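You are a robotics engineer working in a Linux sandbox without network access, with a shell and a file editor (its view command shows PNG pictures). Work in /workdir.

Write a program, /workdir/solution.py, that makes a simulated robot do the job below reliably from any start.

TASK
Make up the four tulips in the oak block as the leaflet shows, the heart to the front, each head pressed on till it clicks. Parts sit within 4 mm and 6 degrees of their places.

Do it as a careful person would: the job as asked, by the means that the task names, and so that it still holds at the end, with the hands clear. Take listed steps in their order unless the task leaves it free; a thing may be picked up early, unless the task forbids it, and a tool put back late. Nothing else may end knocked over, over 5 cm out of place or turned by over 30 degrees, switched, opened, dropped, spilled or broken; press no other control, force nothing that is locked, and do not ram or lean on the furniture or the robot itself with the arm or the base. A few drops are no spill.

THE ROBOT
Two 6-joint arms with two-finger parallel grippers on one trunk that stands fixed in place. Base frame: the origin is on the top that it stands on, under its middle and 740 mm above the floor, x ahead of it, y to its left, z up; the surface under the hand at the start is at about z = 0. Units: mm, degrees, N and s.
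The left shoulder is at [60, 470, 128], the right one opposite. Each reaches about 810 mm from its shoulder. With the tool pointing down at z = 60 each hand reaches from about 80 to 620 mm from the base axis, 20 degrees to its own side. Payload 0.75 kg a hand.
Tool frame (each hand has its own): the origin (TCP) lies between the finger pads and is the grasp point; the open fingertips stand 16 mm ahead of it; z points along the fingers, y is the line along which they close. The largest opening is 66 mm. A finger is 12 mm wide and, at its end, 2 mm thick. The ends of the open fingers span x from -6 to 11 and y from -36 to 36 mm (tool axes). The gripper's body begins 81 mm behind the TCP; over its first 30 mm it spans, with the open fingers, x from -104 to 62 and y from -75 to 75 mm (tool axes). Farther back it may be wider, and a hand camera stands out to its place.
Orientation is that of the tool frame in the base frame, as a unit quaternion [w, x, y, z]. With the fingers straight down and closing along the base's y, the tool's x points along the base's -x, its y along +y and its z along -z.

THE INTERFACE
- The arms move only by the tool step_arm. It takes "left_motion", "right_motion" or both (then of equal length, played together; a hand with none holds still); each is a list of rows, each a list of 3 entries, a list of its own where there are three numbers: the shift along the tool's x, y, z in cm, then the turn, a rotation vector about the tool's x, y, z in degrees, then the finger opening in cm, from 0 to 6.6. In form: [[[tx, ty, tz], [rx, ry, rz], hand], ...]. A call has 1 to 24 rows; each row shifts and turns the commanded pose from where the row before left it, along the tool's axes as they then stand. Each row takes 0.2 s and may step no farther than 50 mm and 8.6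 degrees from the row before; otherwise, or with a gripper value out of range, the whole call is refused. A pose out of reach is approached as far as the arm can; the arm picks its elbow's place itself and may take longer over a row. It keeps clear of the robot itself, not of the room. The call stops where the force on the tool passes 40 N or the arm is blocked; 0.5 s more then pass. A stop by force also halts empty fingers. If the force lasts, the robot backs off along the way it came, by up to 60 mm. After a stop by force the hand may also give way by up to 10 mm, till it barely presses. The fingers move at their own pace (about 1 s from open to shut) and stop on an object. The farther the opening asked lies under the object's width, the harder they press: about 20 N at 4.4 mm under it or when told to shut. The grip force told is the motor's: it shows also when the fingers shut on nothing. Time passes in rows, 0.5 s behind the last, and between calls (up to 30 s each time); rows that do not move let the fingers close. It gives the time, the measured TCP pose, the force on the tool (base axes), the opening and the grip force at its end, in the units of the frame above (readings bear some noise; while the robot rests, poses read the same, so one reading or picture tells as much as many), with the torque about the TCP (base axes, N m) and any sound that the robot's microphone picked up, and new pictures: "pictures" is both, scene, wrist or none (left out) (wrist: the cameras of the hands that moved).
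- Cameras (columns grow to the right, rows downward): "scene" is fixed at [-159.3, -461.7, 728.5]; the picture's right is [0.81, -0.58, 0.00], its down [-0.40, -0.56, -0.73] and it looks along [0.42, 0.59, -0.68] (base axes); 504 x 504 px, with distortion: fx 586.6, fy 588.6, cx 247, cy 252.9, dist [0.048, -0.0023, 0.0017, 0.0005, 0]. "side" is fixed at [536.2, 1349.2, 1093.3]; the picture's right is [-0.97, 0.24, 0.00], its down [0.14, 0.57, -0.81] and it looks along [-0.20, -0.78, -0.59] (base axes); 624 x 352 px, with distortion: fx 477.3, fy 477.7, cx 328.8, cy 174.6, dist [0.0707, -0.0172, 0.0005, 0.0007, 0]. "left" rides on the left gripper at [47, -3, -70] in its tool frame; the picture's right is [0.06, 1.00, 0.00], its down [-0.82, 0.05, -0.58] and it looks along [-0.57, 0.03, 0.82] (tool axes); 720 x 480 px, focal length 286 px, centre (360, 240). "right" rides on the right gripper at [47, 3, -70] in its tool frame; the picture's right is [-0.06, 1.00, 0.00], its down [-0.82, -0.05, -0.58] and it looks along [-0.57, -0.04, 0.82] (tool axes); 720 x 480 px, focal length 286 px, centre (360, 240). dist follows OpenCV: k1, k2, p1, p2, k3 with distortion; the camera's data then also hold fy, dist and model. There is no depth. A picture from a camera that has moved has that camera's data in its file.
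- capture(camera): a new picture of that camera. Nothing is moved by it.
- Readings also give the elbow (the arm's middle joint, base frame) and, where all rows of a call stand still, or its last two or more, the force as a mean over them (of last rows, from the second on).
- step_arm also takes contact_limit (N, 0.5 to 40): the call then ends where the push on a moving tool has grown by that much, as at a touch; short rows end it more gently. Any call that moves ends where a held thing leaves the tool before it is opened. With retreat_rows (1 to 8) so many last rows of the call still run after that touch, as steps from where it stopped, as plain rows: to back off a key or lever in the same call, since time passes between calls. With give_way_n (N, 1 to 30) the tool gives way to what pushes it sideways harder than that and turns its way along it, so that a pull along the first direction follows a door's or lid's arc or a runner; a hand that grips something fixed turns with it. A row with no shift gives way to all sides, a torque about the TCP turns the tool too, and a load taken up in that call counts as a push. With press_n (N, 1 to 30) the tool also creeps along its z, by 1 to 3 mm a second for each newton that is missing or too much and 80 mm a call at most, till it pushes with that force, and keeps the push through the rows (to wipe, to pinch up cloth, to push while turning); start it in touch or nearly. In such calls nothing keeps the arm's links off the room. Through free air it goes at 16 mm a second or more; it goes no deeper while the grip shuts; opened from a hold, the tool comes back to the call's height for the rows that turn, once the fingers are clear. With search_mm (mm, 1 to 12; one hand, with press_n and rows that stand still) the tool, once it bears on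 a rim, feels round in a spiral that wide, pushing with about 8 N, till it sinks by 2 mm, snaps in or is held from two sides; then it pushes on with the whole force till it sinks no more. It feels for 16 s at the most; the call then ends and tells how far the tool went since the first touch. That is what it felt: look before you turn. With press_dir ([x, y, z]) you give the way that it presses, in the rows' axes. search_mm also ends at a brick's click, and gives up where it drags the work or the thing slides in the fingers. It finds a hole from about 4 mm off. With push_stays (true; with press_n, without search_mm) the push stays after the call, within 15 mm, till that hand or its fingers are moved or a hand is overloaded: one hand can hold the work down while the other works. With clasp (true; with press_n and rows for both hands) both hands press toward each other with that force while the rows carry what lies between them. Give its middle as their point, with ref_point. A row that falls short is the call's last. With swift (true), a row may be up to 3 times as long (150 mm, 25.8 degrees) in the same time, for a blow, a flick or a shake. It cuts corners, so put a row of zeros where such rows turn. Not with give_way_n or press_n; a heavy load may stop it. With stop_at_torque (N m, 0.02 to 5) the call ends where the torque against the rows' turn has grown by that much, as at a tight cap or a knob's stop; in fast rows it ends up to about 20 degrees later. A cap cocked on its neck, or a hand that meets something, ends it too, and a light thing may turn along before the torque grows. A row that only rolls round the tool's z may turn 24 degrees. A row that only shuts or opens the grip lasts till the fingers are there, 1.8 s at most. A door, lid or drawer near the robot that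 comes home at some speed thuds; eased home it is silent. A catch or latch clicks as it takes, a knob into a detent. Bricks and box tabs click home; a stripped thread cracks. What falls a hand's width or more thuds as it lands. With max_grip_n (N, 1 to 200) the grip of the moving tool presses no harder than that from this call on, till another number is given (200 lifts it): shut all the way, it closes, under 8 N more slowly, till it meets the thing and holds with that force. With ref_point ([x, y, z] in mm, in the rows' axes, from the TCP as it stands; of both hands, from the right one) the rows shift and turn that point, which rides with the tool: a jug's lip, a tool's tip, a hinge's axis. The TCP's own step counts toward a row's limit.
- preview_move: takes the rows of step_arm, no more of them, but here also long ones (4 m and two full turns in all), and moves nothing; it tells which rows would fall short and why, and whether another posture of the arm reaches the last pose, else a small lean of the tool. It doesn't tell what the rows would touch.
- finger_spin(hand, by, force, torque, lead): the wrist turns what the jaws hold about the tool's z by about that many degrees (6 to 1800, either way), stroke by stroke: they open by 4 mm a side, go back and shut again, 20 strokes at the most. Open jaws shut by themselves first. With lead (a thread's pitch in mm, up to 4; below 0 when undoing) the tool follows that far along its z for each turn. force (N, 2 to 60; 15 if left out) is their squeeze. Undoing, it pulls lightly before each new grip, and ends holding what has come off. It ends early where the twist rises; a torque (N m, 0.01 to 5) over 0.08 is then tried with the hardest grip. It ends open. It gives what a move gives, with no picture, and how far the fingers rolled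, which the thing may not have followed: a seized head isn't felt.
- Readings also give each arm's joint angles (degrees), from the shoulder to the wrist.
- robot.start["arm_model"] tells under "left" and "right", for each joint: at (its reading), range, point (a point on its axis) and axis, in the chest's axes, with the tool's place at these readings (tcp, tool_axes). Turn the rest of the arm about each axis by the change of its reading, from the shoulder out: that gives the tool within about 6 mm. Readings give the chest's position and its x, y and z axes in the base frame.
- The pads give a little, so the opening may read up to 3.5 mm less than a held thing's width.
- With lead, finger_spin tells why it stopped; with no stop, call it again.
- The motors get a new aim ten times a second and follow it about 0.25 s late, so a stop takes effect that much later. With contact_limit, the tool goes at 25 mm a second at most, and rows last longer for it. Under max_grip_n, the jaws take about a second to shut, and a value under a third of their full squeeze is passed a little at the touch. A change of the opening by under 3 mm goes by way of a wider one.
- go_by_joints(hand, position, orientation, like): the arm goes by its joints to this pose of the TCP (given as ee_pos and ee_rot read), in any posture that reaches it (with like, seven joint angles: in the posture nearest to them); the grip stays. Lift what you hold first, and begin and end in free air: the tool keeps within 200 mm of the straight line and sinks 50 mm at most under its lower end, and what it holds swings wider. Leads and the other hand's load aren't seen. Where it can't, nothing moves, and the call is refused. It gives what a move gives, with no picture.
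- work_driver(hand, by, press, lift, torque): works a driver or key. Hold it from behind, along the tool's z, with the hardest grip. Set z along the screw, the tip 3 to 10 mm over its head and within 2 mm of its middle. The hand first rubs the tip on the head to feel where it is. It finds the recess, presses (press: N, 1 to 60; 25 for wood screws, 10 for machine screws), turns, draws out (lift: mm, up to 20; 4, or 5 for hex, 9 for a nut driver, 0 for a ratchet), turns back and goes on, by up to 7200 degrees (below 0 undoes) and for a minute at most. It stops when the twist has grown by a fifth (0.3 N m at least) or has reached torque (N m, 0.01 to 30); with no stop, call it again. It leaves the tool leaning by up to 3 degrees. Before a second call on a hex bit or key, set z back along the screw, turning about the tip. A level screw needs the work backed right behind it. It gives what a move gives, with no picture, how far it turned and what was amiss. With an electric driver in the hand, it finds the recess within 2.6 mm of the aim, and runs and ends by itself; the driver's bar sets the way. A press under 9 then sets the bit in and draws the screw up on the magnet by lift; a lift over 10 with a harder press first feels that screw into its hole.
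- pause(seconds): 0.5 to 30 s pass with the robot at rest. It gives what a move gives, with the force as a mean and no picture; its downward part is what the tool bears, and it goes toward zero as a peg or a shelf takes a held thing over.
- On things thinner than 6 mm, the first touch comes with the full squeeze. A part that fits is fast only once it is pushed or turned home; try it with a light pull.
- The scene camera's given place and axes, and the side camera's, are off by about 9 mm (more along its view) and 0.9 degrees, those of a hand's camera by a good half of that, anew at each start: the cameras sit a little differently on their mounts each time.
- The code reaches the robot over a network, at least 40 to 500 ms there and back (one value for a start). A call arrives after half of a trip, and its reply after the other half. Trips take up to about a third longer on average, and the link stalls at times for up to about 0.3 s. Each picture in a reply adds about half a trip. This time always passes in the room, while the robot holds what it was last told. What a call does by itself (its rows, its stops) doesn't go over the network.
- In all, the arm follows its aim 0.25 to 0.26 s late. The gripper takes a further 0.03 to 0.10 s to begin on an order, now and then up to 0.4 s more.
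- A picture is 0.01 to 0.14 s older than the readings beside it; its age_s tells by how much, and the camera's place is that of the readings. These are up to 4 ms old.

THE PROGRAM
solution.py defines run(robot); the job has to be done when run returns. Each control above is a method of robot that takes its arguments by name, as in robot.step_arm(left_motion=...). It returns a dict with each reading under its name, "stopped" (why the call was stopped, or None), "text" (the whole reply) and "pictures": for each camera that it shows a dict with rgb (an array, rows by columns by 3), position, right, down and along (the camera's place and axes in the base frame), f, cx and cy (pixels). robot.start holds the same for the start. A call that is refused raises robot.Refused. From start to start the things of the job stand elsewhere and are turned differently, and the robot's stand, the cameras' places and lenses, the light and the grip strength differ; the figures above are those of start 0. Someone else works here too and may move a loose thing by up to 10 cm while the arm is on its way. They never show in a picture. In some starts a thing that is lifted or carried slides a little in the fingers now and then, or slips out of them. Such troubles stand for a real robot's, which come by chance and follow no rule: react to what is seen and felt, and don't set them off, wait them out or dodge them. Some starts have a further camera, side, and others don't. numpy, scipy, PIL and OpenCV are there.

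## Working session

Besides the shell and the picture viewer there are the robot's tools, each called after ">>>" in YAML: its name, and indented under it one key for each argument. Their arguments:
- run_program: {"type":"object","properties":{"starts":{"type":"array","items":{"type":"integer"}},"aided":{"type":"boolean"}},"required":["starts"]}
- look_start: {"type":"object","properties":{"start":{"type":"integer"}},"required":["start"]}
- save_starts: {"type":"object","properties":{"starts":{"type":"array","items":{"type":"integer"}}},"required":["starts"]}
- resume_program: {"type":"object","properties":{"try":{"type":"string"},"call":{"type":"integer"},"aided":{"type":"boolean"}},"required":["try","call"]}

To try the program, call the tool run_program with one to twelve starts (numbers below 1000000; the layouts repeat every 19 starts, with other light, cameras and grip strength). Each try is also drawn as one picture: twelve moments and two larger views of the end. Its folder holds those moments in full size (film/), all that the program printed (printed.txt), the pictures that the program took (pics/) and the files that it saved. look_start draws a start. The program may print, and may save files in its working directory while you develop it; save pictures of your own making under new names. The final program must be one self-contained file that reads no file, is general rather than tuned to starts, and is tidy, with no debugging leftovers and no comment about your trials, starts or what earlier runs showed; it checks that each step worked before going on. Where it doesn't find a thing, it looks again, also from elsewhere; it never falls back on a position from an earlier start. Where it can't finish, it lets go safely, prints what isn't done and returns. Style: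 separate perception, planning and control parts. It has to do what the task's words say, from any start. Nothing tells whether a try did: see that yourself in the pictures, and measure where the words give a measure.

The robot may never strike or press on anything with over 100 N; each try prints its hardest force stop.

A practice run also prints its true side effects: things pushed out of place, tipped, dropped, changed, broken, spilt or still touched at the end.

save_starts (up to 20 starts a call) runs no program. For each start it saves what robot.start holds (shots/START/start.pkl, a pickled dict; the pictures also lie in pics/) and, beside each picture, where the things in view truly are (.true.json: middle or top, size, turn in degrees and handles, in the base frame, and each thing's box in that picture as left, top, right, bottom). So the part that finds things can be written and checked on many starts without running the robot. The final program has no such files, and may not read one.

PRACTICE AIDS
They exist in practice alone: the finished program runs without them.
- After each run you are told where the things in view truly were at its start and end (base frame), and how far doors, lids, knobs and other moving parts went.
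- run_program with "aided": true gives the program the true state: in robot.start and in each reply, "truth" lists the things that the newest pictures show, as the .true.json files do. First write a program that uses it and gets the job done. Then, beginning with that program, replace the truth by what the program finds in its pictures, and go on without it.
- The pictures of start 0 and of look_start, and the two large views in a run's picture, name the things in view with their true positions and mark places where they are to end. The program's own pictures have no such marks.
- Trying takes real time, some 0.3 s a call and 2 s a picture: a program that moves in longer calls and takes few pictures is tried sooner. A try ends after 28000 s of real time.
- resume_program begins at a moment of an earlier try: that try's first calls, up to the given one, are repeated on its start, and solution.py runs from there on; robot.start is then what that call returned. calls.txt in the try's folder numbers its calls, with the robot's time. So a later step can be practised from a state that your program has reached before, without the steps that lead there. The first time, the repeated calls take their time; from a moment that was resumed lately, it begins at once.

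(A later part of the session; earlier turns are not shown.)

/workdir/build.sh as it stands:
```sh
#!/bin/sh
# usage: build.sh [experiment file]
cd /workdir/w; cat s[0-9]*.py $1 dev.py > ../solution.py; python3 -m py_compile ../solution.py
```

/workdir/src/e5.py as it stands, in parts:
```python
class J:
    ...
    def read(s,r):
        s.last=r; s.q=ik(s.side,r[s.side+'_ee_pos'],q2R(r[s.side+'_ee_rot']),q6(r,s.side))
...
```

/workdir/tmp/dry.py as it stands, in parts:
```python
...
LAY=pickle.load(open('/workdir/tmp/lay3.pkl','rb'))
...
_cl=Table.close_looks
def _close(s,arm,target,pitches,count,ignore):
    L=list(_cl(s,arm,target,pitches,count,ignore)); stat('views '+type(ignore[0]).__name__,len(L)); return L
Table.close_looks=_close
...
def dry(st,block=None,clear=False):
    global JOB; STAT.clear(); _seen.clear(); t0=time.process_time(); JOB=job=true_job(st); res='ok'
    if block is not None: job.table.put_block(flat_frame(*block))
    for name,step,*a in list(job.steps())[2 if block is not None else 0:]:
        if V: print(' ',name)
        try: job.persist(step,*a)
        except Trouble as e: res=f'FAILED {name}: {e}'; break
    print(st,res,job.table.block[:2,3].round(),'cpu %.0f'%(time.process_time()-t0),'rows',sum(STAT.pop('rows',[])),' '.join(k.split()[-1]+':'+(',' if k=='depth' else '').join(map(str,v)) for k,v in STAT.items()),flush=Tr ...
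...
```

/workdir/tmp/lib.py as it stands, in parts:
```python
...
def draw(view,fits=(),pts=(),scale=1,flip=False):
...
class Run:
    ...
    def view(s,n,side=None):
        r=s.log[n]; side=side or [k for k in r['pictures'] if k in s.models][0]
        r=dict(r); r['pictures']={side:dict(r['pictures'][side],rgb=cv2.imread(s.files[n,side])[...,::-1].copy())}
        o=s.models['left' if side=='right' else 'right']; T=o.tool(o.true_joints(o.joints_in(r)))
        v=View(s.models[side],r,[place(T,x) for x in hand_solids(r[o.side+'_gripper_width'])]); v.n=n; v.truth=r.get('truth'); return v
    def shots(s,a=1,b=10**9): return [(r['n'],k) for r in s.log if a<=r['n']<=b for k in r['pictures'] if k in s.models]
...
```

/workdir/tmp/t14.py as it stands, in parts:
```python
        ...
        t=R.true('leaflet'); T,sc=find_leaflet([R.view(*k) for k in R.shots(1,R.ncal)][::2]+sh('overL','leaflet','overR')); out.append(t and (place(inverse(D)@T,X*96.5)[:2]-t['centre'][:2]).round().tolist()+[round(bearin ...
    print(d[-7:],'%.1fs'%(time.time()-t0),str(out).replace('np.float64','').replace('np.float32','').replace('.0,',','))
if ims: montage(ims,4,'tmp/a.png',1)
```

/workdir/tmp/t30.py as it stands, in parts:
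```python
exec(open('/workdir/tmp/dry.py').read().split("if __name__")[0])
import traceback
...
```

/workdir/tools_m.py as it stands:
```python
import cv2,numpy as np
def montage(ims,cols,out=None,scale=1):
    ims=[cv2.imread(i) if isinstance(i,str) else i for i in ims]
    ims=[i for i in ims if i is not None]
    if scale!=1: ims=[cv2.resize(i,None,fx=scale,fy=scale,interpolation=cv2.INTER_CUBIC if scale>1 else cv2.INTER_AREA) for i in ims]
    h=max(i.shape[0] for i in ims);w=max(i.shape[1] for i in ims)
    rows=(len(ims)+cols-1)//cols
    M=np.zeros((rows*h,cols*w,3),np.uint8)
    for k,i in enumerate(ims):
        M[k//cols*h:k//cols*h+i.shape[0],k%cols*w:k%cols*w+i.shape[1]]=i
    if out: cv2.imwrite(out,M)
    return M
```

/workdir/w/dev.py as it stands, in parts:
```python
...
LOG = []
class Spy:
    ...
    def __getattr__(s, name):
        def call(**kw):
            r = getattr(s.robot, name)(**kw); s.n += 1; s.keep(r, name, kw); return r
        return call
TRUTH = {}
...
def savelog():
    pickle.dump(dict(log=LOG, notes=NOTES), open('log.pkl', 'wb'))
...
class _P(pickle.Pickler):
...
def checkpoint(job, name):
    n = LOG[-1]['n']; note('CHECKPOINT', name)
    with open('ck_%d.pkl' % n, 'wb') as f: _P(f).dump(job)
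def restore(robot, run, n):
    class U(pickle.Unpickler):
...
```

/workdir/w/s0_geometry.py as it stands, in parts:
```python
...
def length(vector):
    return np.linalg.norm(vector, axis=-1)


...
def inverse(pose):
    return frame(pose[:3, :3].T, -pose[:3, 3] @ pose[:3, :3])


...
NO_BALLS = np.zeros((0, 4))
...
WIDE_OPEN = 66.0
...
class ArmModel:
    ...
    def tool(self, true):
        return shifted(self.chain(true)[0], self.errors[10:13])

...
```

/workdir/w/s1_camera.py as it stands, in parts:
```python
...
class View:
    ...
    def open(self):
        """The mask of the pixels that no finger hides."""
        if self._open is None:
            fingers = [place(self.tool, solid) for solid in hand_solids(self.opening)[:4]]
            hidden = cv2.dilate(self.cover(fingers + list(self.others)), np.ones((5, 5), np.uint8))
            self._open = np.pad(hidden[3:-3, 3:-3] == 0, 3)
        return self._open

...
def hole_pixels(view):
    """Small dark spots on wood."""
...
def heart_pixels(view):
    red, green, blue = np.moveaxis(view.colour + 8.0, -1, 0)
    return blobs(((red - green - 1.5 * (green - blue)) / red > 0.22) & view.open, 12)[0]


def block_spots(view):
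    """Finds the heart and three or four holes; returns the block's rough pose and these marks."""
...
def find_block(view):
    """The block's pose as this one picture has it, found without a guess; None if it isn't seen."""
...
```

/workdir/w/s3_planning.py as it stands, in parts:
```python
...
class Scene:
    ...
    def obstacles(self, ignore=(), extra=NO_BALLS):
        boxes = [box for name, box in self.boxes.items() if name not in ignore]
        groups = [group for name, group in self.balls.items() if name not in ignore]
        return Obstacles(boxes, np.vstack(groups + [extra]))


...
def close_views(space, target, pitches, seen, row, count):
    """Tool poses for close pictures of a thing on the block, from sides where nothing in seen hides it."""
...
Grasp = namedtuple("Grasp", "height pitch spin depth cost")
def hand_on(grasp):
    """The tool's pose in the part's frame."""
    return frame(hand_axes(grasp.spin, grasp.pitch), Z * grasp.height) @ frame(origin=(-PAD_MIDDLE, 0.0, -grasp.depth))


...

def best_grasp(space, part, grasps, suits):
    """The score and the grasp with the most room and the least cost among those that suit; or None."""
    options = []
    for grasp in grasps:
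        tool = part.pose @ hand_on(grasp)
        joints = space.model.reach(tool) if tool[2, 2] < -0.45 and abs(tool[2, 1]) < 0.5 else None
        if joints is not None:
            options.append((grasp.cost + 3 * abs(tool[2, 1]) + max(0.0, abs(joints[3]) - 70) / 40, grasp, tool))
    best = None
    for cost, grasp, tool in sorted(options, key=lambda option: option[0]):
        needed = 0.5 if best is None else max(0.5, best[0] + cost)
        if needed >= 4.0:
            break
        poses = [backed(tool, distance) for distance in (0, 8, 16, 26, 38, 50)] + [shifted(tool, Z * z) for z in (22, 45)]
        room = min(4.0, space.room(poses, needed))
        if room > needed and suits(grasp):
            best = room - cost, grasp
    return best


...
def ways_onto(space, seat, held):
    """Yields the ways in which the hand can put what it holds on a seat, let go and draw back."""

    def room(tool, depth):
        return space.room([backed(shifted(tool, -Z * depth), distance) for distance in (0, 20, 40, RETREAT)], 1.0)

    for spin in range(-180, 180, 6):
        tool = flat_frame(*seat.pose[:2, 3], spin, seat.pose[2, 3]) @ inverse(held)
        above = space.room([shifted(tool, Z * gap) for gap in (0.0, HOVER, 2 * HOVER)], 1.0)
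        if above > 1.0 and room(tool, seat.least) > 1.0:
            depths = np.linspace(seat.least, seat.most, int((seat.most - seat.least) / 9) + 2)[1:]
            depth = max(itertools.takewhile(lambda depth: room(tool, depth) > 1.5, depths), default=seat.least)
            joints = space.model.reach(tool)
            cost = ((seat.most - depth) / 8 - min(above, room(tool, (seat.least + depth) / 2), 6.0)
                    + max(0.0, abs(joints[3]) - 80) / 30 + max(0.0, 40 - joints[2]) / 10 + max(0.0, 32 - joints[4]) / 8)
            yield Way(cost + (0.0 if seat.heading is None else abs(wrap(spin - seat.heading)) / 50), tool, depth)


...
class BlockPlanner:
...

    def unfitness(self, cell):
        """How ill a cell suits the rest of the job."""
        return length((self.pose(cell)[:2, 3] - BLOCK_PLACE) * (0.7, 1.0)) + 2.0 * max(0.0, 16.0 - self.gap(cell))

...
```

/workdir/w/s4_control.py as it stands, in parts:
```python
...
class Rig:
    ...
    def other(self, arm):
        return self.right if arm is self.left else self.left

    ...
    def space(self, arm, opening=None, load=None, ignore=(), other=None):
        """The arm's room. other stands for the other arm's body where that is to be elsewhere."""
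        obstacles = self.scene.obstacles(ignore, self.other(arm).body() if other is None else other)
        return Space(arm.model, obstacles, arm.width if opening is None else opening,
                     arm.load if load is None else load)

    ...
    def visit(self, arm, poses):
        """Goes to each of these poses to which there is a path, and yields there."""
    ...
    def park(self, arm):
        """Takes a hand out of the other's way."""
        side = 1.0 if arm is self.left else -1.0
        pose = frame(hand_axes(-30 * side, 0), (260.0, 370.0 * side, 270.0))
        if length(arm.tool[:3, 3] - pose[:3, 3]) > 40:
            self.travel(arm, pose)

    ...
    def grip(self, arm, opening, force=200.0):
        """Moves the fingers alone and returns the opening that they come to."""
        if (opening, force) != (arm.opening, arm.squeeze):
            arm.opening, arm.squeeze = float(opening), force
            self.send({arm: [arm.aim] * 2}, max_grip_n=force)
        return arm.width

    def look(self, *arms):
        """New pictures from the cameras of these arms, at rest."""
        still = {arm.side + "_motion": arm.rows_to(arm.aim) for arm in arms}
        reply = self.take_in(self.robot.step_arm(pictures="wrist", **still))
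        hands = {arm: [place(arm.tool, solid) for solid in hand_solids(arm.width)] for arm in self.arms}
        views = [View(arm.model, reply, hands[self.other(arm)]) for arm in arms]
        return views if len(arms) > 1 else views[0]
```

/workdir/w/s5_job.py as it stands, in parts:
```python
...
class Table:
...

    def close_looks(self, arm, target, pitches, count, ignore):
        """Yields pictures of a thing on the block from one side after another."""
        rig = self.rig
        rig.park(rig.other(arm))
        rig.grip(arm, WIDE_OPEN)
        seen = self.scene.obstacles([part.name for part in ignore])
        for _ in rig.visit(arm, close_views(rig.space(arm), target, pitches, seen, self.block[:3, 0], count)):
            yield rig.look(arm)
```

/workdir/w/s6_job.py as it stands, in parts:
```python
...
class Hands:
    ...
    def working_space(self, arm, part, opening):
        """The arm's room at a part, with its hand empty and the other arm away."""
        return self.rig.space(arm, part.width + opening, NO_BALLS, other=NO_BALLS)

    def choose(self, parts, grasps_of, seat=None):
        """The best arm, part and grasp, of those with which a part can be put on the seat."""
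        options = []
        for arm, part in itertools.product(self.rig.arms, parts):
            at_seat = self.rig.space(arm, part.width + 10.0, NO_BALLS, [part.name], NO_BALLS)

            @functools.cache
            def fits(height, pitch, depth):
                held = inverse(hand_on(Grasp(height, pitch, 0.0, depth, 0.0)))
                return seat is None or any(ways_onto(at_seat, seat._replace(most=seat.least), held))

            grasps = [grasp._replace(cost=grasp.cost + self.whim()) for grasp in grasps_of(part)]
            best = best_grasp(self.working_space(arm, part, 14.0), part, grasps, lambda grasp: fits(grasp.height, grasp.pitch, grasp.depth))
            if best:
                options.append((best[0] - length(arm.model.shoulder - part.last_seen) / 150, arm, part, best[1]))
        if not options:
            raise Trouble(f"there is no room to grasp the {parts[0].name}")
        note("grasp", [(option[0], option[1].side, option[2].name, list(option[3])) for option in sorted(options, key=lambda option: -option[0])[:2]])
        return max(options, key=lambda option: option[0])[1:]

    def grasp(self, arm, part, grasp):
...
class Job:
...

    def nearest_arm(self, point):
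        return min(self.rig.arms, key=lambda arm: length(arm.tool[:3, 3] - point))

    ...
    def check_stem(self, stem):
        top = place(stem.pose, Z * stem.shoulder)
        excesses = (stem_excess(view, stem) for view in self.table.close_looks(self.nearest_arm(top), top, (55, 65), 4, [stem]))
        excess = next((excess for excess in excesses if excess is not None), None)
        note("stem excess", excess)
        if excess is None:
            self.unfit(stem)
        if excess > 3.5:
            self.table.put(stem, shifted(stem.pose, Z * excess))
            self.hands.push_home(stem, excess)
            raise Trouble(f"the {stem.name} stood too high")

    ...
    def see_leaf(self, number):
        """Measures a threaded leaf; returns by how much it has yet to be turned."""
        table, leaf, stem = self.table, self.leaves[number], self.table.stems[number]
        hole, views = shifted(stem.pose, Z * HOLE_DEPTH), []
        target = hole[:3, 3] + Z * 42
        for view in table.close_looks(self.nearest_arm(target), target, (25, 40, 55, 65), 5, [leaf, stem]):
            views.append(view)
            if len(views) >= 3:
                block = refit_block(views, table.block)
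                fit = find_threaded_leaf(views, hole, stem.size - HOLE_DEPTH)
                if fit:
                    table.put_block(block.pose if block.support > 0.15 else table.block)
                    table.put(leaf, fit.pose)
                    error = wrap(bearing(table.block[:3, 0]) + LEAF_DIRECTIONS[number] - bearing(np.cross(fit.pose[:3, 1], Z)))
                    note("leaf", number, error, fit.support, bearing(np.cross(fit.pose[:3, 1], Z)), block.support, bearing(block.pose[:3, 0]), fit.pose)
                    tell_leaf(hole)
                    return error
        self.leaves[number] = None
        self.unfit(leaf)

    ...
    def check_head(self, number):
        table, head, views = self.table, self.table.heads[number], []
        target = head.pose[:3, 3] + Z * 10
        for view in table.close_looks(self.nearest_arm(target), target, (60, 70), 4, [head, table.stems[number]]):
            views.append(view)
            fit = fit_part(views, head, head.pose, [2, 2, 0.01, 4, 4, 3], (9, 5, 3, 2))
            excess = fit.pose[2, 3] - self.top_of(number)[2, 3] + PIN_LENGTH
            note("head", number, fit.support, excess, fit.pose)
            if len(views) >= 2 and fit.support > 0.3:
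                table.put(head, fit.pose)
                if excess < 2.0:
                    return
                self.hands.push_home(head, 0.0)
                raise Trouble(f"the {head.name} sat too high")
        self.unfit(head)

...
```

```bash
cd /workdir; cat > tmp/ed.py <<'E'
def sub(f,a,b,c=1):
    f='/workdir/w/'+f if '/' not in f else f
    s=open(f).read(); assert a in s,(f,a); open(f,'w').write(s.replace(a,b,c))
def cut(f,a,z,b):
    """replace from the start of a up to (not including) z"""
    f='/workdir/w/'+f if '/' not in f else f
    s=open(f).read(); i=s.index(a); j=s.index(z,i+1) if z else len(s); open(f,'w').write(s[:i]+b+s[j:])
E
python3 - <<'E'
exec(open('/workdir/tmp/ed.py').read())
cut('s5_job.py','    def close_looks',None,'''    def close_looks(self, target, pitches, count, ignore):
        """Yields pictures of a thing on the block from one side after another, up to count from each hand."""
        rig, seen = self.rig, self.scene.obstacles([part.name for part in ignore])
        poses = {arm: close_views(rig.space(arm, WIDE_OPEN, other=NO_BALLS), target, pitches, seen, self.block[:3, 0], count)
                 for arm in rig.arms}
        for arm in sorted(rig.arms, key=lambda arm: (-len(poses[arm]), length(arm.tool[:3, 3] - target))):
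            rig.park(rig.other(arm))
            rig.grip(arm, WIDE_OPEN)
            for _ in rig.visit(arm, poses[arm]):
                yield rig.look(arm)
''')
cut('s6_job.py','    def nearest_arm','    def unfit','')
sub('s6_job.py','close_looks(self.nearest_arm(top), top, (55, 65), 4,','close_looks(top, (55, 65), 2,')
sub('s6_job.py','close_looks(self.nearest_arm(target), target, (25, 40, 55, 65), 5,','close_looks(target, (25, 40, 55, 65), 3,')
sub('s6_job.py','close_looks(self.nearest_arm(target), target, (60, 70), 4,','close_looks(target, (60, 70), 2,')
sub('s3_planning.py','''def best_grasp(space, part, grasps, suits):
    """The score and the grasp with the most room and the least cost among those that suit; or None."""''','''def best_grasp(space, part, grasps, later_cost):
    """The score and the grasp with the most room and the least cost, now and later; or None."""''')
sub('s3_planning.py','''        if room > needed and suits(grasp):
            best = room - cost, grasp''','''        if room > needed and room - cost - later_cost(grasp) > (best[0] if best else -1e3):
            best = room - cost - later_cost(grasp), grasp''')
sub('s6_job.py','''            def fits(height, pitch, depth):
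                held = inverse(hand_on(Grasp(height, pitch, 0.0, depth, 0.0)))
                return seat is None or any(ways_onto(at_seat, seat._replace(most=seat.least), held))
''','''            def seat_cost(height, pitch, depth):
                ways = ways_onto(at_seat, seat._replace(heading=None), inverse(hand_on(Grasp(height, pitch, 0.0, depth, 0.0))))
                return min((way.cost / 3 for way in ways), default=1e4)
''')
sub('s6_job.py','''            best = best_grasp(self.working_space(arm, part, 14.0), part, grasps, lambda grasp: fits(grasp.height, grasp.pitch, grasp.depth))''',
'''            best = best_grasp(self.working_space(arm, part, 14.0), part, grasps,
                              lambda grasp: seat_cost(grasp.height, grasp.pitch, grasp.depth) if seat else 0.0)''')
sub('s3_planning.py','''cost = ((seat.most - depth) / 8 - min(above''','''cost = (min((seat.most - depth) / 8, 6.0) + 6.0 - min(above''')
sub('/workdir/tmp/dry.py','''def _close(s,arm,target,pitches,count,ignore):
    L=list(_cl(s,arm,target,pitches,count,ignore))''','''def _close(s,target,pitches,count,ignore):
    L=list(_cl(s,target,pitches,count,ignore))''')
E
(V=1 timeout 550 python3 tmp/dry.py 2 2>&1 | sed 's/np.float64//g; s/\(\.[0-9]\)[0-9]*/\1/g'| cut -c1-170 | tail -n +18 )
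```

```text
    grasp [((-0.0), 'left', '186 mm stem', [26, 56, -20, 11, 1.2])]
    way 2.1 -8.0 11.0 [ 80.5  34.5  85.6 -65.6  60.2 108.3]
    watch 116.0 40.0 [ 39.2  19.    92.1  43.4  65.5 -94.3 ]
  stem 4
    grasp [((-0.9), 'left', '136 mm stem', [38, 56, -20, 13, 1.3])]
    way 0.0 -14.0 28.0 [ 81.0  39.8  73.1 -63.0  58.9   98.2]
    watch 108.0 40.0 [ 33.9   9.0 106.8  45.2  60.4 -95.9]
  leaf 1
    grasp [((-5.0), 'right', 'leaf 3', [11, 45, -20, 12, 2.3]), ((-6.1), 'right', 'leaf 1', [11, 66, 30, 9, 1.6])]
    way 0.3 4.0 127.0 [ 79.2  44.7  38.2 -43.3  84.7  74.5]
    watch -116.0 70.0 [  23.8   12.9  101.7   70.8   83.6 -113.9]
    swing 8.8 left 54.0 -14.4 -5.5
  leaf 4
    grasp [((-1.0), 'right', 'leaf 1', [11, 58, 30, 12, 1.2]), ((-3.7), 'right', 'leaf 4', [11, 38, 0, 9, 2.2])]
    way 0.0 -6.0 102.0 [ 79.8  16.5  98.1 -61.6  73.9 109.4]
    watch -124.0 54.0 [ 40.6  36.1  63.1  54.8  79.1 -93.6]
    swing -80.0 right 54.0 30.0 -10.0
  leaf 2
    grasp [((-6.7), 'right', 'leaf 4', [11, 38, 0, 9, 3.1]), ((-8.2), 'right', 'leaf 2', [11, 20, -10, 12, 5.1])]
    way 6.4 126.0 53.3 [ 50.6  33.9  45.1  36.5  89.7 -71.8]
    watch -132.0 54.0 [ 30.9  28.    62.6   53.4  98.5 -97.0]
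    swing 88.0 left 54.0 -2.8 14.8
  leaf 3
    grasp [((-5.2), 'right', 'leaf 2', [11, 38, -180, 9, 2.1])]
    way 6.0 30.0 89.4 [ 69.7   9.5  87.9  -28.6  55.1  50.5]
    watch -68.0 44.0 [ 58.5 -11.2 109.6  10.5  38.4 -15.1]
    swing -80.7 left 54.0 18.0 -2.0
  the pink head
    grasp [((1.7), 'right', 'pink head', [29, 42, -10, 2, 0.0])]
    way 1.0 14.0 9.0 [ 76.9   39.0  45.1 -37.7  76.8   65.4]
    watch -108.0 57.0 [  27.3    6.2  108.1   62.0   69.5 -106.5]
  the white head
    grasp [((1.1), 'right', 'white head', [29, 42, -180, 2, 0.0])]
    way 0.0 1.4e-14 9.0 [ 76.7  34.1  44.0 -40.6  90.0  72.3]
    watch -124.0 73.0 [  29.8   21.6    81.2   72.5   90.1 -103.4]
  the red head
    grasp [((1.4), 'right', 'red head', [29, 42, -180, 2, 0.0])]
    way 0.0 1.4e-14 9.0 [ 73.2  11.5  94.1 -44.0  67.2  88.4]
    watch -132.0 57.0 [ 39.8  46.1  47.6  56.9  89.7 -94.3]
  the yellow head
    grasp [((1.4), 'right', 'yellow head', [29, 42, 0, 2, 0.0])]
    way 0.0 54.0 9.0 [62.9  4.1 94.3 -9.2 40.2 13.7]
    watch -44.0 57.0 [ 78.5  -4.0 115.1 -61.4  32.7  77.6]
  the last check of leaf 1
  the last check of leaf 2
  the last check of leaf 3
  the last check of leaf 4
2 ok [310.   1.] cpu 114 rows 9159 watch:333333333333 depth:17,8,17,0,0,0,124,63,0,0,0,0 arm:llllrrrrrrrr Stem:4443 Leaf:555566664655 Head:4434
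```

```bash
cd /workdir; python3 - <<'E'
exec(open('/workdir/tmp/ed.py').read())
sub('dev.py','''        def call(**kw):
''','''        def call(**kw):
            if os.path.exists('/workdir/STOP') or os.path.exists('STOP') or time.time() - LOG[0]['wall'] > 6000: raise RuntimeError('stopped by hand')
''')
sub('dev.py','''    with open('ck_%d.pkl' % n, 'wb') as f: _P(f).dump(job)''','''    with open('ck_%d.pkl' % n, 'wb') as f: _P(f).dump(job)
    savelog()''')
E
./build.sh; cat > tmp/map.sh <<'E'
cd /workdir
for p in 350,5 385,5 420,5 280,5 250,5 220,5 310,50 310,90 310,130 310,-40 ; do nice -n 19 python3 tmp/drymap.py $p; done > tmp/map.txt 2>&1
E
cat > tmp/drymap.py <<'E'
exec(open('/workdir/tmp/dry.py').read().split("if __name__")[0])
# layout 3 with the board and the rest pushed well aside
st=2
for t in LAY[st]:
    if 'stem' in t['name']: t['centre'][1]+=70
    if 'tulip' in t['name'] or 'board' in t['name']: t['centre'][1]-=50
dry(st,[float(x) for x in sys.argv[1].split(',')]+[-90])
E
nohup sh tmp/map.sh >/dev/null 2>&1 &
```

```text
(no output)
```

>>> run_program:
  starts: [0,2,3,5,12]
  aided: true

```text
start 0: the program ran to its end; ended at 67 s after 26 calls; force stops 0; side effects: none; picture: runs/018_start0/film.png
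truly, at the start (base frame, mm): oak block middle [258.0, 71.0, 22.0], turned 62.0 degrees; short stem middle [261.0, 261.0, 21.0], turned -111.0 degrees; tulip leaf middle [342.0, -136.0, 51.0], turned -68.0 degrees; longest stem middle [290.0, 336.0, 21.0], turned -111.0 degrees; tulip leaf middle [367.0, -198.0, 51.0], turned -68.0 degrees; long stem middle [304.0, 373.0, 21.0], turned -111.0 degrees; tulip leaf middle [404.0, -112.0, 51.0], turned -68.0 degrees; shortest stem middle [275.0, 298.0, 21.0], turned -111.0 degrees; tulip leaf middle [430.0, -183.0, 14.0], turned -60.0 degrees; pink tulip head middle [232.0, -251.0, 39.0], turned 112.0 degrees; white tulip head middle [268.0, -165.0, 39.0], turned 112.0 degrees; yellow tulip head middle [207.0, -190.0, 39.0], turned 112.0 degrees; red tulip head middle [303.0, -243.0, 39.0], turned -132.0 degrees; peg board middle [311.0, -183.0, 13.0], turned -68.0 degrees; leaflet middle [548.0, 169.0, 133.0], turned -90.0 degrees; folded pink t-shirt middle [265.0, -420.0, 30.0], turned -89.0 degrees
truly, at the end (base frame, mm): oak block middle [258.0, 71.0, 22.0], turned 62.0 degrees; short stem middle [261.0, 261.0, 21.0], turned -111.0 degrees; tulip leaf middle [342.0, -136.0, 51.0], turned -68.0 degrees; longest stem middle [290.0, 336.0, 21.0], turned -111.0 degrees; tulip leaf middle [367.0, -198.0, 51.0], turned -68.0 degrees; long stem middle [304.0, 373.0, 21.0], turned -111.0 degrees; tulip leaf middle [404.0, -112.0, 51.0], turned -68.0 degrees; shortest stem middle [275.0, 298.0, 21.0], turned -111.0 degrees; tulip leaf middle [430.0, -183.0, 14.0], turned -60.0 degrees; pink tulip head middle [232.0, -251.0, 39.0], turned 112.0 degrees; white tulip head middle [268.0, -165.0, 39.0], turned 112.0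 degrees; yellow tulip head middle [207.0, -190.0, 39.0], turned 112.0 degrees; red tulip head middle [303.0, -243.0, 39.0], turned -132.0 degrees; folded pink t-shirt middle [265.0, -420.0, 30.0], turned -89.0 degrees; folded pink t-shirt middle [273.0, -417.0, 10.0], turned -91.0 degrees; stem rest middle [280.0, 319.0, 12.0], turned -111.0 degrees
Stopped because the block is not to be seen. Not done: looking over the table, turning the block, stem 1, stem 2, stem 3, stem 4, leaf 1, leaf 4, leaf 2, leaf 3, the pink head, the white head, the red head, the yellow head, the last check of leaf 1, the last check of leaf 2, the last check of leaf 3, the last check of leaf 4.

start 2: the program crashed; ended at 303 s after 101 calls; force stops 0; side effects: none; picture: runs/018_start2/film.png
truly, at the start (base frame, mm): oak block middle [358.0, 13.0, 22.0], turned -71.0 degrees; short stem middle [254.0, 223.0, 21.0], turned -109.0 degrees; tulip leaf middle [414.0, -188.0, 17.0], turned -96.0 degrees; longest stem middle [281.0, 298.0, 21.0], turned -109.0 degrees; tulip leaf middle [434.0, -245.0, 51.0], turned -91.0 degrees; long stem middle [294.0, 336.0, 21.0], turned -109.0 degrees; tulip leaf middle [500.0, -180.0, 51.0], turned -91.0 degrees; shortest stem middle [268.0, 260.0, 21.0], turned -109.0 degrees; tulip leaf middle [499.0, -246.0, 51.0], turned -91.0 degrees; pink tulip head middle [288.0, -243.0, 39.0], turned 89.0 degrees; white tulip head middle [355.0, -177.0, 39.0], turned 89.0 degrees; yellow tulip head middle [289.0, -177.0, 39.0], turned 89.0 degrees; red tulip head middle [354.0, -243.0, 39.0], turned 89.0 degrees; peg board middle [388.0, -211.0, 13.0], turned -91.0 degrees; leaflet middle [595.0, 119.0, 133.0], turned -89.0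 degrees; stem rest middle [272.0, 281.0, 12.0], turned -109.0 degrees
truly, at the end (base frame, mm): oak block middle [329.0, -3.0, 22.0], turned -91.0 degrees; short stem middle [254.0, 223.0, 21.0], turned -109.0 degrees; tulip leaf middle [414.0, -188.0, 17.0], turned -96.0 degrees; longest stem middle [281.0, 298.0, 21.0], turned -109.0 degrees; tulip leaf middle [434.0, -245.0, 51.0], turned -91.0 degrees; long stem middle [294.0, 336.0, 21.0], turned -109.0 degrees; tulip leaf middle [500.0, -180.0, 51.0], turned -91.0 degrees; shortest stem middle [268.0, 260.0, 21.0], turned -109.0 degrees; tulip leaf middle [499.0, -246.0, 51.0], turned -91.0 degrees; pink tulip head middle [288.0, -243.0, 39.0], turned 89.0 degrees; white tulip head middle [355.0, -177.0, 39.0], turned 89.0 degrees; yellow tulip head middle [289.0, -177.0, 39.0], turned 89.0 degrees; red tulip head middle [354.0, -243.0, 39.0], turned 89.0 degrees; stem rest middle [272.0, 281.0, 12.0], turned -109.0 degrees; peg board middle [388.0, -211.0, 13.0], turned -91.0 degrees; leaflet middle [595.0, 119.0, 133.0], turned -89.0 degrees
Traceback (most recent call last):
  File "solution.py", line 2579, in run
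    try: _main(Spy(robot))
         ~~~~~^^^^^^^^^^^^
  File "solution.py", line 2505, in run
    checkpoint(job, name)
    ~~~~~~~~~~^^^^^^^^^^^
  File "solution.py", line 2553, in checkpoint
    savelog()
    ~~~~~~~^^
  File "solution.py", line 2544, in savelog
    pickle.dump(dict(log=LOG, notes=NOTES), open('log.pkl', 'wb'))
    ~~~~~~~~~~~^^^^^^^^^^^^^^^^^^^^^^^^^^^^^^^^^^^^^^^^^^^^^^^^^^^
_pickle.PicklingError: Can't pickle <class '<run_path>.Hold'>: import of module '<run_path>' failed

Traceback (most recent call last):
  File "solution.py", line 2583, in run
    note('end cpu', time.process_time(), 'wall', time.time() - LOG[0]['wall']); savelog()
                                                                                ~~~~~~~^^
  File "solution.py", line 2544, in savelog
    pickle.dump(dict(log=LOG, notes=NOTES), open('log.pkl', 'wb'))
    ~~~~~~~~~~~^^^^^^^^^^^^^^^^^^^^^^^^^^^^^^^^^^^^^^^^^^^^^^^^^^^
_pickle.PicklingError: Can't pickle <class '<run_path>.Hold'>: import of module '<run_path>' failed

start 3: the program crashed; ended at 382 s after 123 calls; force stops 0; side effects: none; picture: runs/018_start3/film.png
truly, at the start (base frame, mm): oak block middle [382.0, 86.0, 22.0], turned 114.0 degrees; short stem middle [344.0, 236.0, 21.0], turned -87.0 degrees; tulip leaf middle [302.0, -95.0, 6.0], turned -96.0 degrees; longest stem middle [339.0, 315.0, 21.0], turned -87.0 degrees; tulip leaf middle [295.0, -202.0, 51.0], turned -100.0 degrees; long stem middle [337.0, 355.0, 21.0], turned -87.0 degrees; tulip leaf middle [371.0, -148.0, 51.0], turned -100.0 degrees; shortest stem middle [342.0, 276.0, 21.0], turned -87.0 degrees; tulip leaf middle [360.0, -213.0, 51.0], turned -100.0 degrees; pink tulip head middle [152.0, -177.0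, 39.0], turned 80.0 degrees; white tulip head middle [228.0, -123.0, 39.0], turned 80.0 degrees; yellow tulip head middle [163.0, -112.0, 39.0], turned 80.0 degrees; red tulip head middle [233.0, -175.0, 39.0], turned 71.0 degrees; peg board middle [255.0, -161.0, 13.0], turned -100.0 degrees; stem rest middle [337.0, 296.0, 12.0], turned -87.0 degrees; leaflet middle [618.0, 197.0, 133.0], turned -89.0 degrees
truly, at the end (base frame, mm): oak block middle [324.0, 51.0, 22.0], turned -91.0 degrees; short stem middle [344.0, 236.0, 21.0], turned -87.0 degrees; tulip leaf middle [302.0, -95.0, 6.0], turned -96.0 degrees; longest stem middle [339.0, 315.0, 21.0], turned -87.0 degrees; tulip leaf middle [295.0, -202.0, 51.0], turned -100.0 degrees; long stem middle [337.0, 355.0, 21.0], turned -87.0 degrees; tulip leaf middle [371.0, -148.0, 51.0], turned -100.0 degrees; shortest stem middle [342.0, 276.0, 21.0], turned -87.0 degrees; tulip leaf middle [360.0, -213.0, 51.0], turned -100.0 degrees; pink tulip head middle [152.0, -177.0, 39.0], turned 80.0 degrees; white tulip head middle [228.0, -123.0, 39.0], turned 80.0 degrees; yellow tulip head middle [163.0, -112.0, 39.0], turned 80.0 degrees; red tulip head middle [233.0, -175.0, 39.0], turned 71.0 degrees; stem rest middle [337.0, 296.0, 12.0], turned -87.0 degrees; peg board middle [255.0, -161.0, 13.0], turned -100.0 degrees; folded pink t-shirt middle [315.0, -420.0, 30.0], turned -89.0 degrees
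Traceback (most recent call last):
  File "solution.py", line 2579, in run
    try: _main(Spy(robot))
         ~~~~~^^^^^^^^^^^^
  File "solution.py", line 2505, in run
    checkpoint(job, name)
    ~~~~~~~~~~^^^^^^^^^^^
  File "solution.py", line 2553, in checkpoint
    savelog()
    ~~~~~~~^^
  File "solution.py", line 2544, in savelog
    pickle.dump(dict(log=LOG, notes=NOTES), open('log.pkl', 'wb'))
    ~~~~~~~~~~~^^^^^^^^^^^^^^^^^^^^^^^^^^^^^^^^^^^^^^^^^^^^^^^^^^^
_pickle.PicklingError: Can't pickle <class '<run_path>.Hold'>: import of module '<run_path>' failed

Traceback (most recent call last):
  File "solution.py", line 2583, in run
    note('end cpu', time.process_time(), 'wall', time.time() - LOG[0]['wall']); savelog()
                                                                                ~~~~~~~^^
  File "solution.py", line 2544, in savelog
    pickle.dump(dict(log=LOG, notes=NOTES), open('log.pkl', 'wb'))
    ~~~~~~~~~~~^^^^^^^^^^^^^^^^^^^^^^^^^^^^^^^^^^^^^^^^^^^^^^^^^^^
_pickle.PicklingError: Can't pickle <class '<run_path>.Hold'>: import of module '<run_path>' failed

start 5: the program crashed; ended at 279 s after 100 calls; force stops 0; side effects: none; picture: runs/018_start5/film.png
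truly, at the start (base frame, mm): oak block middle [363.0, 60.0, 22.0], turned -105.0 degrees; short stem middle [355.0, 259.0, 21.0], turned -83.0 degrees; tulip leaf middle [414.0, -195.0, 51.0], turned -108.0 degrees; longest stem middle [345.0, 338.0, 21.0], turned -83.0 degrees; tulip leaf middle [385.0, -283.0, 12.0], turned -13.0 degrees; long stem middle [340.0, 378.0, 21.0], turned -83.0 degrees; tulip leaf middle [476.0, -216.0, 51.0], turned -108.0 degrees; shortest stem middle [350.0, 299.0, 21.0], turned -83.0 degrees; tulip leaf middle [456.0, -279.0, 51.0], turned -108.0 degrees; pink tulip head middle [255.0, -212.0, 39.0], turned 72.0 degrees; white tulip head middle [355.0, -183.0, 39.0], turned -47.0 degrees; yellow tulip head middle [276.0, -149.0, 39.0], turned 72.0 degrees; red tulip head middle [318.0, -248.0, 39.0], turned -39.0 degrees; peg board middle [360.0, -211.0, 13.0], turned -108.0 degrees; leaflet middle [610.0, 118.0, 133.0], turned -91.0 degrees; stem rest middle [345.0, 319.0, 12.0], turned -83.0 degrees
truly, at the end (base frame, mm): oak block middle [320.0, 16.0, 22.0], turned -92.0 degrees; short stem middle [355.0, 259.0, 21.0], turned -83.0 degrees; tulip leaf middle [414.0, -195.0, 51.0], turned -108.0 degrees; longest stem middle [345.0, 338.0, 21.0], turned -83.0 degrees; tulip leaf middle [385.0, -283.0, 12.0], turned -13.0 degrees; long stem middle [340.0, 378.0, 21.0], turned -83.0 degrees; tulip leaf middle [476.0, -216.0, 51.0], turned -108.0 degrees; shortest stem middle [350.0, 299.0, 21.0], turned -83.0 degrees; tulip leaf middle [456.0, -279.0, 51.0], turned -108.0 degrees; pink tulip head middle [255.0, -212.0, 39.0], turned 72.0 degrees; white tulip head middle [355.0, -183.0, 39.0], turned -47.0 degrees; yellow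 tulip head middle [276.0, -149.0, 39.0], turned 72.0 degrees; red tulip head middle [318.0, -248.0, 39.0], turned -39.0 degrees; stem rest middle [345.0, 319.0, 12.0], turned -83.0 degrees; peg board middle [360.0, -211.0, 13.0], turned -108.0 degrees; frosted drawer middle [276.0, 715.0, 17.0], turned -90.0 degrees
Traceback (most recent call last):
  File "solution.py", line 2579, in run
    try: _main(Spy(robot))
         ~~~~~^^^^^^^^^^^^
  File "solution.py", line 2505, in run
    checkpoint(job, name)
    ~~~~~~~~~~^^^^^^^^^^^
  File "solution.py", line 2553, in checkpoint
    savelog()
    ~~~~~~~^^
  File "solution.py", line 2544, in savelog
    pickle.dump(dict(log=LOG, notes=NOTES), open('log.pkl', 'wb'))
    ~~~~~~~~~~~^^^^^^^^^^^^^^^^^^^^^^^^^^^^^^^^^^^^^^^^^^^^^^^^^^^
_pickle.PicklingError: Can't pickle <class '<run_path>.Hold'>: import of module '<run_path>' failed

Traceback (most recent call last):
  File "solution.py", line 2583, in run
    note('end cpu', time.process_time(), 'wall', time.time() - LOG[0]['wall']); savelog()
                                                                                ~~~~~~~^^
  File "solution.py", line 2544, in savelog
    pickle.dump(dict(log=LOG, notes=NOTES), open('log.pkl', 'wb'))
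    ~~~~~~~~~~~^^^^^^^^^^^^^^^^^^^^^^^^^^^^^^^^^^^^^^^^^^^^^^^^^^^
_pickle.PicklingError: Can't pickle <class '<run_path>.Hold'>: import of module '<run_path>' failed

start 12: the program crashed; ended at 351 s after 124 calls; force stops 0; side effects: none; picture: runs/018_start12/film.png
truly, at the start (base frame, mm): oak block middle [309.0, 5.0, 22.0], turned -100.0 degrees; short stem middle [192.0, 180.0, 21.0], turned -73.0 degrees; tulip leaf middle [301.0, -238.0, 51.0], turned -72.0 degrees; longest stem middle [169.0, 256.0, 21.0], turned -73.0 degrees; tulip leaf middle [322.0, -300.0, 51.0], turned -72.0 degrees; long stem middle [158.0, 295.0, 21.0], turned -73.0 degrees; tulip leaf middle [363.0, -217.0, 51.0], turned -72.0 degrees; shortest stem middle [181.0, 218.0, 21.0], turned -73.0 degrees; tulip leaf middle [384.0, -279.0, 51.0], turned -72.0 degrees; pink tulip head middle [184.0, -346.0, 39.0], turned 109.0 degrees; white tulip head middle [225.0, -262.0, 39.0], turned 109.0 degrees; yellow tulip head middle [163.0, -283.0, 39.0], turned 109.0 degrees; red tulip head middle [248.0, -305.0, 39.0], turned -68.0 degrees; leaflet middle [561.0, 67.0, 133.0], turned -87.0 degrees; stem rest middle [172.0, 237.0, 12.0], turned -73.0 degrees; peg board middle [267.0, -283.0, 13.0], turned -71.0 degrees
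truly, at the end (base frame, mm): oak block middle [325.0, 5.0, 22.0], turned -91.0 degrees; short stem middle [192.0, 180.0, 21.0], turned -73.0 degrees; tulip leaf middle [301.0, -238.0, 51.0], turned -72.0 degrees; longest stem middle [169.0, 256.0, 21.0], turned -73.0 degrees; tulip leaf middle [322.0, -300.0, 51.0], turned -72.0 degrees; long stem middle [158.0, 295.0, 21.0], turned -73.0 degrees; tulip leaf middle [363.0, -217.0, 51.0], turned -72.0 degrees; shortest stem middle [181.0, 218.0, 21.0], turned -73.0 degrees; tulip leaf middle [384.0, -279.0, 51.0], turned -72.0 degrees; pink tulip head middle [184.0, -346.0, 39.0], turned 109.0 degrees; white tulip head middle [225.0, -262.0, 39.0], turned 109.0 degrees; yellow tulip head middle [163.0, -283.0, 39.0], turned 109.0 degrees; red tulip head middle [248.0, -305.0, 39.0], turned -68.0 degrees; stem rest middle [172.0, 237.0, 12.0], turned -73.0 degrees; peg board middle [267.0, -283.0, 13.0], turned -71.0 degrees; leaflet middle [561.0, 67.0, 133.0], turned -87.0 degrees
Traceback (most recent call last):
  File "solution.py", line 2579, in run
    try: _main(Spy(robot))
         ~~~~~^^^^^^^^^^^^
  File "solution.py", line 2505, in run
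    checkpoint(job, name)
    ~~~~~~~~~~^^^^^^^^^^^
  File "solution.py", line 2553, in checkpoint
    savelog()
    ~~~~~~~^^
  File "solution.py", line 2544, in savelog
    pickle.dump(dict(log=LOG, notes=NOTES), open('log.pkl', 'wb'))
    ~~~~~~~~~~~^^^^^^^^^^^^^^^^^^^^^^^^^^^^^^^^^^^^^^^^^^^^^^^^^^^
_pickle.PicklingError: Can't pickle <class '<run_path>.Hold'>: import of module '<run_path>' failed

Traceback (most recent call last):
  File "solution.py", line 2583, in run
    note('end cpu', time.process_time(), 'wall', time.time() - LOG[0]['wall']); savelog()
                                                                                ~~~~~~~^^
  File "solution.py", line 2544, in savelog
    pickle.dump(dict(log=LOG, notes=NOTES), open('log.pkl', 'wb'))
    ~~~~~~~~~~~^^^^^^^^^^^^^^^^^^^^^^^^^^^^^^^^^^^^^^^^^^^^^^^^^^^
_pickle.PicklingError: Can't pickle <class '<run_path>.Hold'>: import of module '<run_path>' failed
```

```bash
cd /workdir; cat tmp/map.txt; cat runs/018_start0/notes.txt | cut -c1-200; grep -v "^[0-9]* t[0-9]* \(settle\|parts\|calibrate\)" runs/018_start3/notes.txt | cut -c1-230 | head -30; python3 - <<'E'
exec(open('/workdir/tmp/lib.py').read())
R=Run('018_start0'); S=R.shots(); print(S)
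ims=[]
for n,k in S[:9]:
    v=R.view(n,k); f=find_block(v); print(n,k,f and f.support, block_spots(v) is not None, len(heart_pixels(v)), len(hole_pixels(v))); ims.append(draw(v,[f],flip=True))
montage(ims,3,'tmp/a.png',.7)
E
```

```text
2 ok [350.   5.] cpu 93 rows 8722 watch:333333333333 depth:17,8,17,0,0,0,0,18,0,0,0,0 arm:llllrrrrrrrr Stem:4444 Leaf:666666665656 Head:4434
2 ok [385.   5.] cpu 82 rows 8172 watch:133333333333 depth:17,8,17,0,0,0,0,18,0,0,0,0 arm:llllrrrrrrrr Stem:4444 Leaf:666666665666 Head:4444
    SETBACK insert_stem (0,) the 161 mm stem would not go on
2 ok [420.   5.] cpu 64 rows 7692 watch:0323333333333 depth:17,17,8,17,0,0,0,0,18,0,0,0,0 arm:lllllrrrrrrrr Stem:4444 Leaf:665566665665 Head:4444
    SETBACK insert_stem (3,) there is no room to grasp the 136 mm stem
    SETBACK insert_stem (3,) there is no room to grasp the 136 mm stem
    SETBACK insert_stem (3,) there is no room to grasp the 136 mm stem
    SETBACK insert_stem (3,) there is no room to grasp the 136 mm stem
    SETBACK insert_stem (3,) there is no room to grasp the 136 mm stem
    SETBACK insert_stem (3,) there is no room to grasp the 136 mm stem
2 FAILED stem 4: there is no room to grasp the 136 mm stem [280.   5.] cpu 27 rows 1444 watch:333 depth:17,8,8 arm:lll Stem:444
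    SETBACK thread_leaf (1,) there is no room to turn the leaf 2
    SETBACK thread_leaf (1,) there is no room to turn the leaf 2
    SETBACK thread_leaf (1,) there is no room to turn the leaf 2
    SETBACK thread_leaf (1,) there is no room to turn the leaf 2
    SETBACK thread_leaf (1,) there is no room to turn the leaf 2
    SETBACK thread_leaf (1,) there is no room to turn the leaf 2
2 FAILED leaf 2: there is no room to turn the leaf 2 [250.   5.] cpu 85 rows 6146 watch:3333333 depth:17,8,17,0,109,0,97 arm:llllrrr Stem:4444 Leaf:5555666666
    SETBACK thread_leaf (2,) there is no room to turn the leaf 3
    SETBACK thread_leaf (2,) there is no room to turn the leaf 3
    SETBACK thread_leaf (2,) there is no room to turn the leaf 3
    SETBACK thread_leaf (2,) there is no room to turn the leaf 3
    SETBACK thread_leaf (2,) there is no room to turn the leaf 3
    SETBACK thread_leaf (2,) there is no room to turn the leaf 3
2 FAILED leaf 3: there is no room to turn the leaf 3 [220.   5.] cpu 77 rows 5723 watch:33333333 depth:17,8,17,0,0,0,115,54 arm:llllrrrr Stem:4444 Leaf:55556666666
5 t15 SETBACK survey [] the block is not to be seen
9 t24 SETBACK survey [] the block is not to be seen
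13 t34 SETBACK survey [] the block is not to be seen
17 t43 SETBACK survey [] the block is not to be seen
21 t52 SETBACK survey [] the block is not to be seen
25 t61 SETBACK survey [] the block is not to be seen
26 t66 end cpu 3.16 wall 72.64
72 t222 board T[ 253.  -159.7    1.4] z[0. 0. 1.] x[ 0.99 -0.16  0.  ]
72 t222 survey T[522.4 189.8   0. ] z[0. 0. 1.] x[1.   0.02 0.  ] 0
72 t222 CHECKPOINT looking over the table
74 t232 block T[379.4  85.5   0. ] z[0. 0. 1.] x[-0.4   0.92  0.  ] 156.33 92.29 41.60
74 t232 truth 74 oak block [382.00, 86.00, 22.00] yaw 114.00 tilt 0 [0.00, 44.00]
74 t232 stroke [1, None] 11 [T[331.4  37.5   0. ] z[0. 0. 1.] x[-0.99 -0.13  0.  ], [-24, 30]]
87 t275 squeezed T[-1.8  0.5  0. ] z[0. 0. 1.] x[ 1.   -0.01  0.  ] [-13.7  22.1   7.6] [19.6  5.1 10.4] [333.81 196.01  42.73] [429.47 -18.99  46.72]
89 t283 lag 1.74 T[339.1  35.5   0. ] z[0. 0. 1.] x[-0.99 -0.1   0.  ] [-10.8  -1.1   6.7] [25.2  5.2 13.5] [220.85  25.12  47.52] [452.87  51.5   54.33]
90 t285 lag 1.13 T[339.1  36.2   0. ] z[0. 0. 1.] x[-0.99 -0.11  0.  ] [-18.3  15.    2.6] [ -5.2 -23.6  -0.9] [221.25  24.56  47.58] [452.45  53.37  54.06]
91 t287 lag 0.25 T[339.4  36.2   0. ] z[0. 0. 1.] x[-0.99 -0.13  0.  ] [-17.3  12.4   2.9] [ -5.9 -23.9  -1.4] [221.71  22.72  47.58] [452.43  55.05  54.6 ]
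93 t292 SETBACK turn_block [] the right arm can't reach a pose
99 t311 block T[331.   33.1   0. ] z[0. 0. 1.] x[-0.99 -0.11  0.  ] 83.97 30.25 40.19
99 t311 truth 99 oak block [333.00, 33.00, 22.00] yaw -174.00 tilt 0 [0.00, 44.00]
99 t311 stroke [-1, None] 12 [T[319.   45.1   0. ] z[0. 0. 1.] x[ 0. -1.  0.], [0, 0]]
112 t350 squeezed T[3.1 1.1 0. ] z[0. 0. 1.] x[-1.   -0.02  0.  ] [20.9 -7.1  6.1] [-13.3   6.6  -1.6] [444.29  39.22  51.44] [212.28  18.75  41.04]
114 t359 lag 3.72 T[320.5  52.    0. ] z[0. 0. 1.] x[-0.06 -1.    0.  ] [17.5  8.8  5.8] [-13.  -26.9   0.1] [333.79 165.52  52.8 ] [314.46 -68.1   40.9 ]
115 t360 lag 2.08 T[322.1  52.3   0. ] z[0. 0. 1.] x[-0.04 -1.    0.  ] [18.1 11.   9.8] [ -7.7 -21.   -3.5] [332.15 166.37  52.66] [319.47 -68.01  41.19]
116 t362 lag 0.75 T[322.3  52.5   0. ] z[0. 0. 1.] x[-0.01 -1.    0.  ] [13.4 16.7  6.6] [ -8.  -23.6  -3.8] [329.67 166.87  52.74] [322.45 -67.8   41.37]
123 t382 block T[322.2  51.5   0. ] z[0. 0. 1.] x[-0.02 -1.    0.  ] 1.08 46.80 39.32
123 t382 truth 123 oak block [324.00, 51.00, 22.00] yaw -91.00 tilt 0 [0.00, 44.00]
123 t382 CHECKPOINT turning the block
123 t382 CRASH Traceback (most recent call last):
  File "solution.py", line 2579, in run
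    try: _main(Spy(robot))
         ~~~~~^^^^^^^^^^^^
  File "solution.py", line 2505, in run
    checkpoint(job, name)
    ~~~~~~~~~~^^^^^^^^^^^
  File "solution.py", line 2553, in checkpoint
    savelog()
[(3, 'right'), (5, 'right'), (7, 'right'), (9, 'right'), (11, 'right'), (13, 'right'), (15, 'right'), (17, 'right'), (19, 'right'), (21, 'right'), (23, 'right'), (25, 'right')]
3 right None False 12 30
5 right None True 12 42
7 right None False 11 33
9 right None True 12 42
11 right None False 11 29
13 right None True 12 42
15 right None False 12 30
17 right None True 12 43
19 right None False 11 29
```

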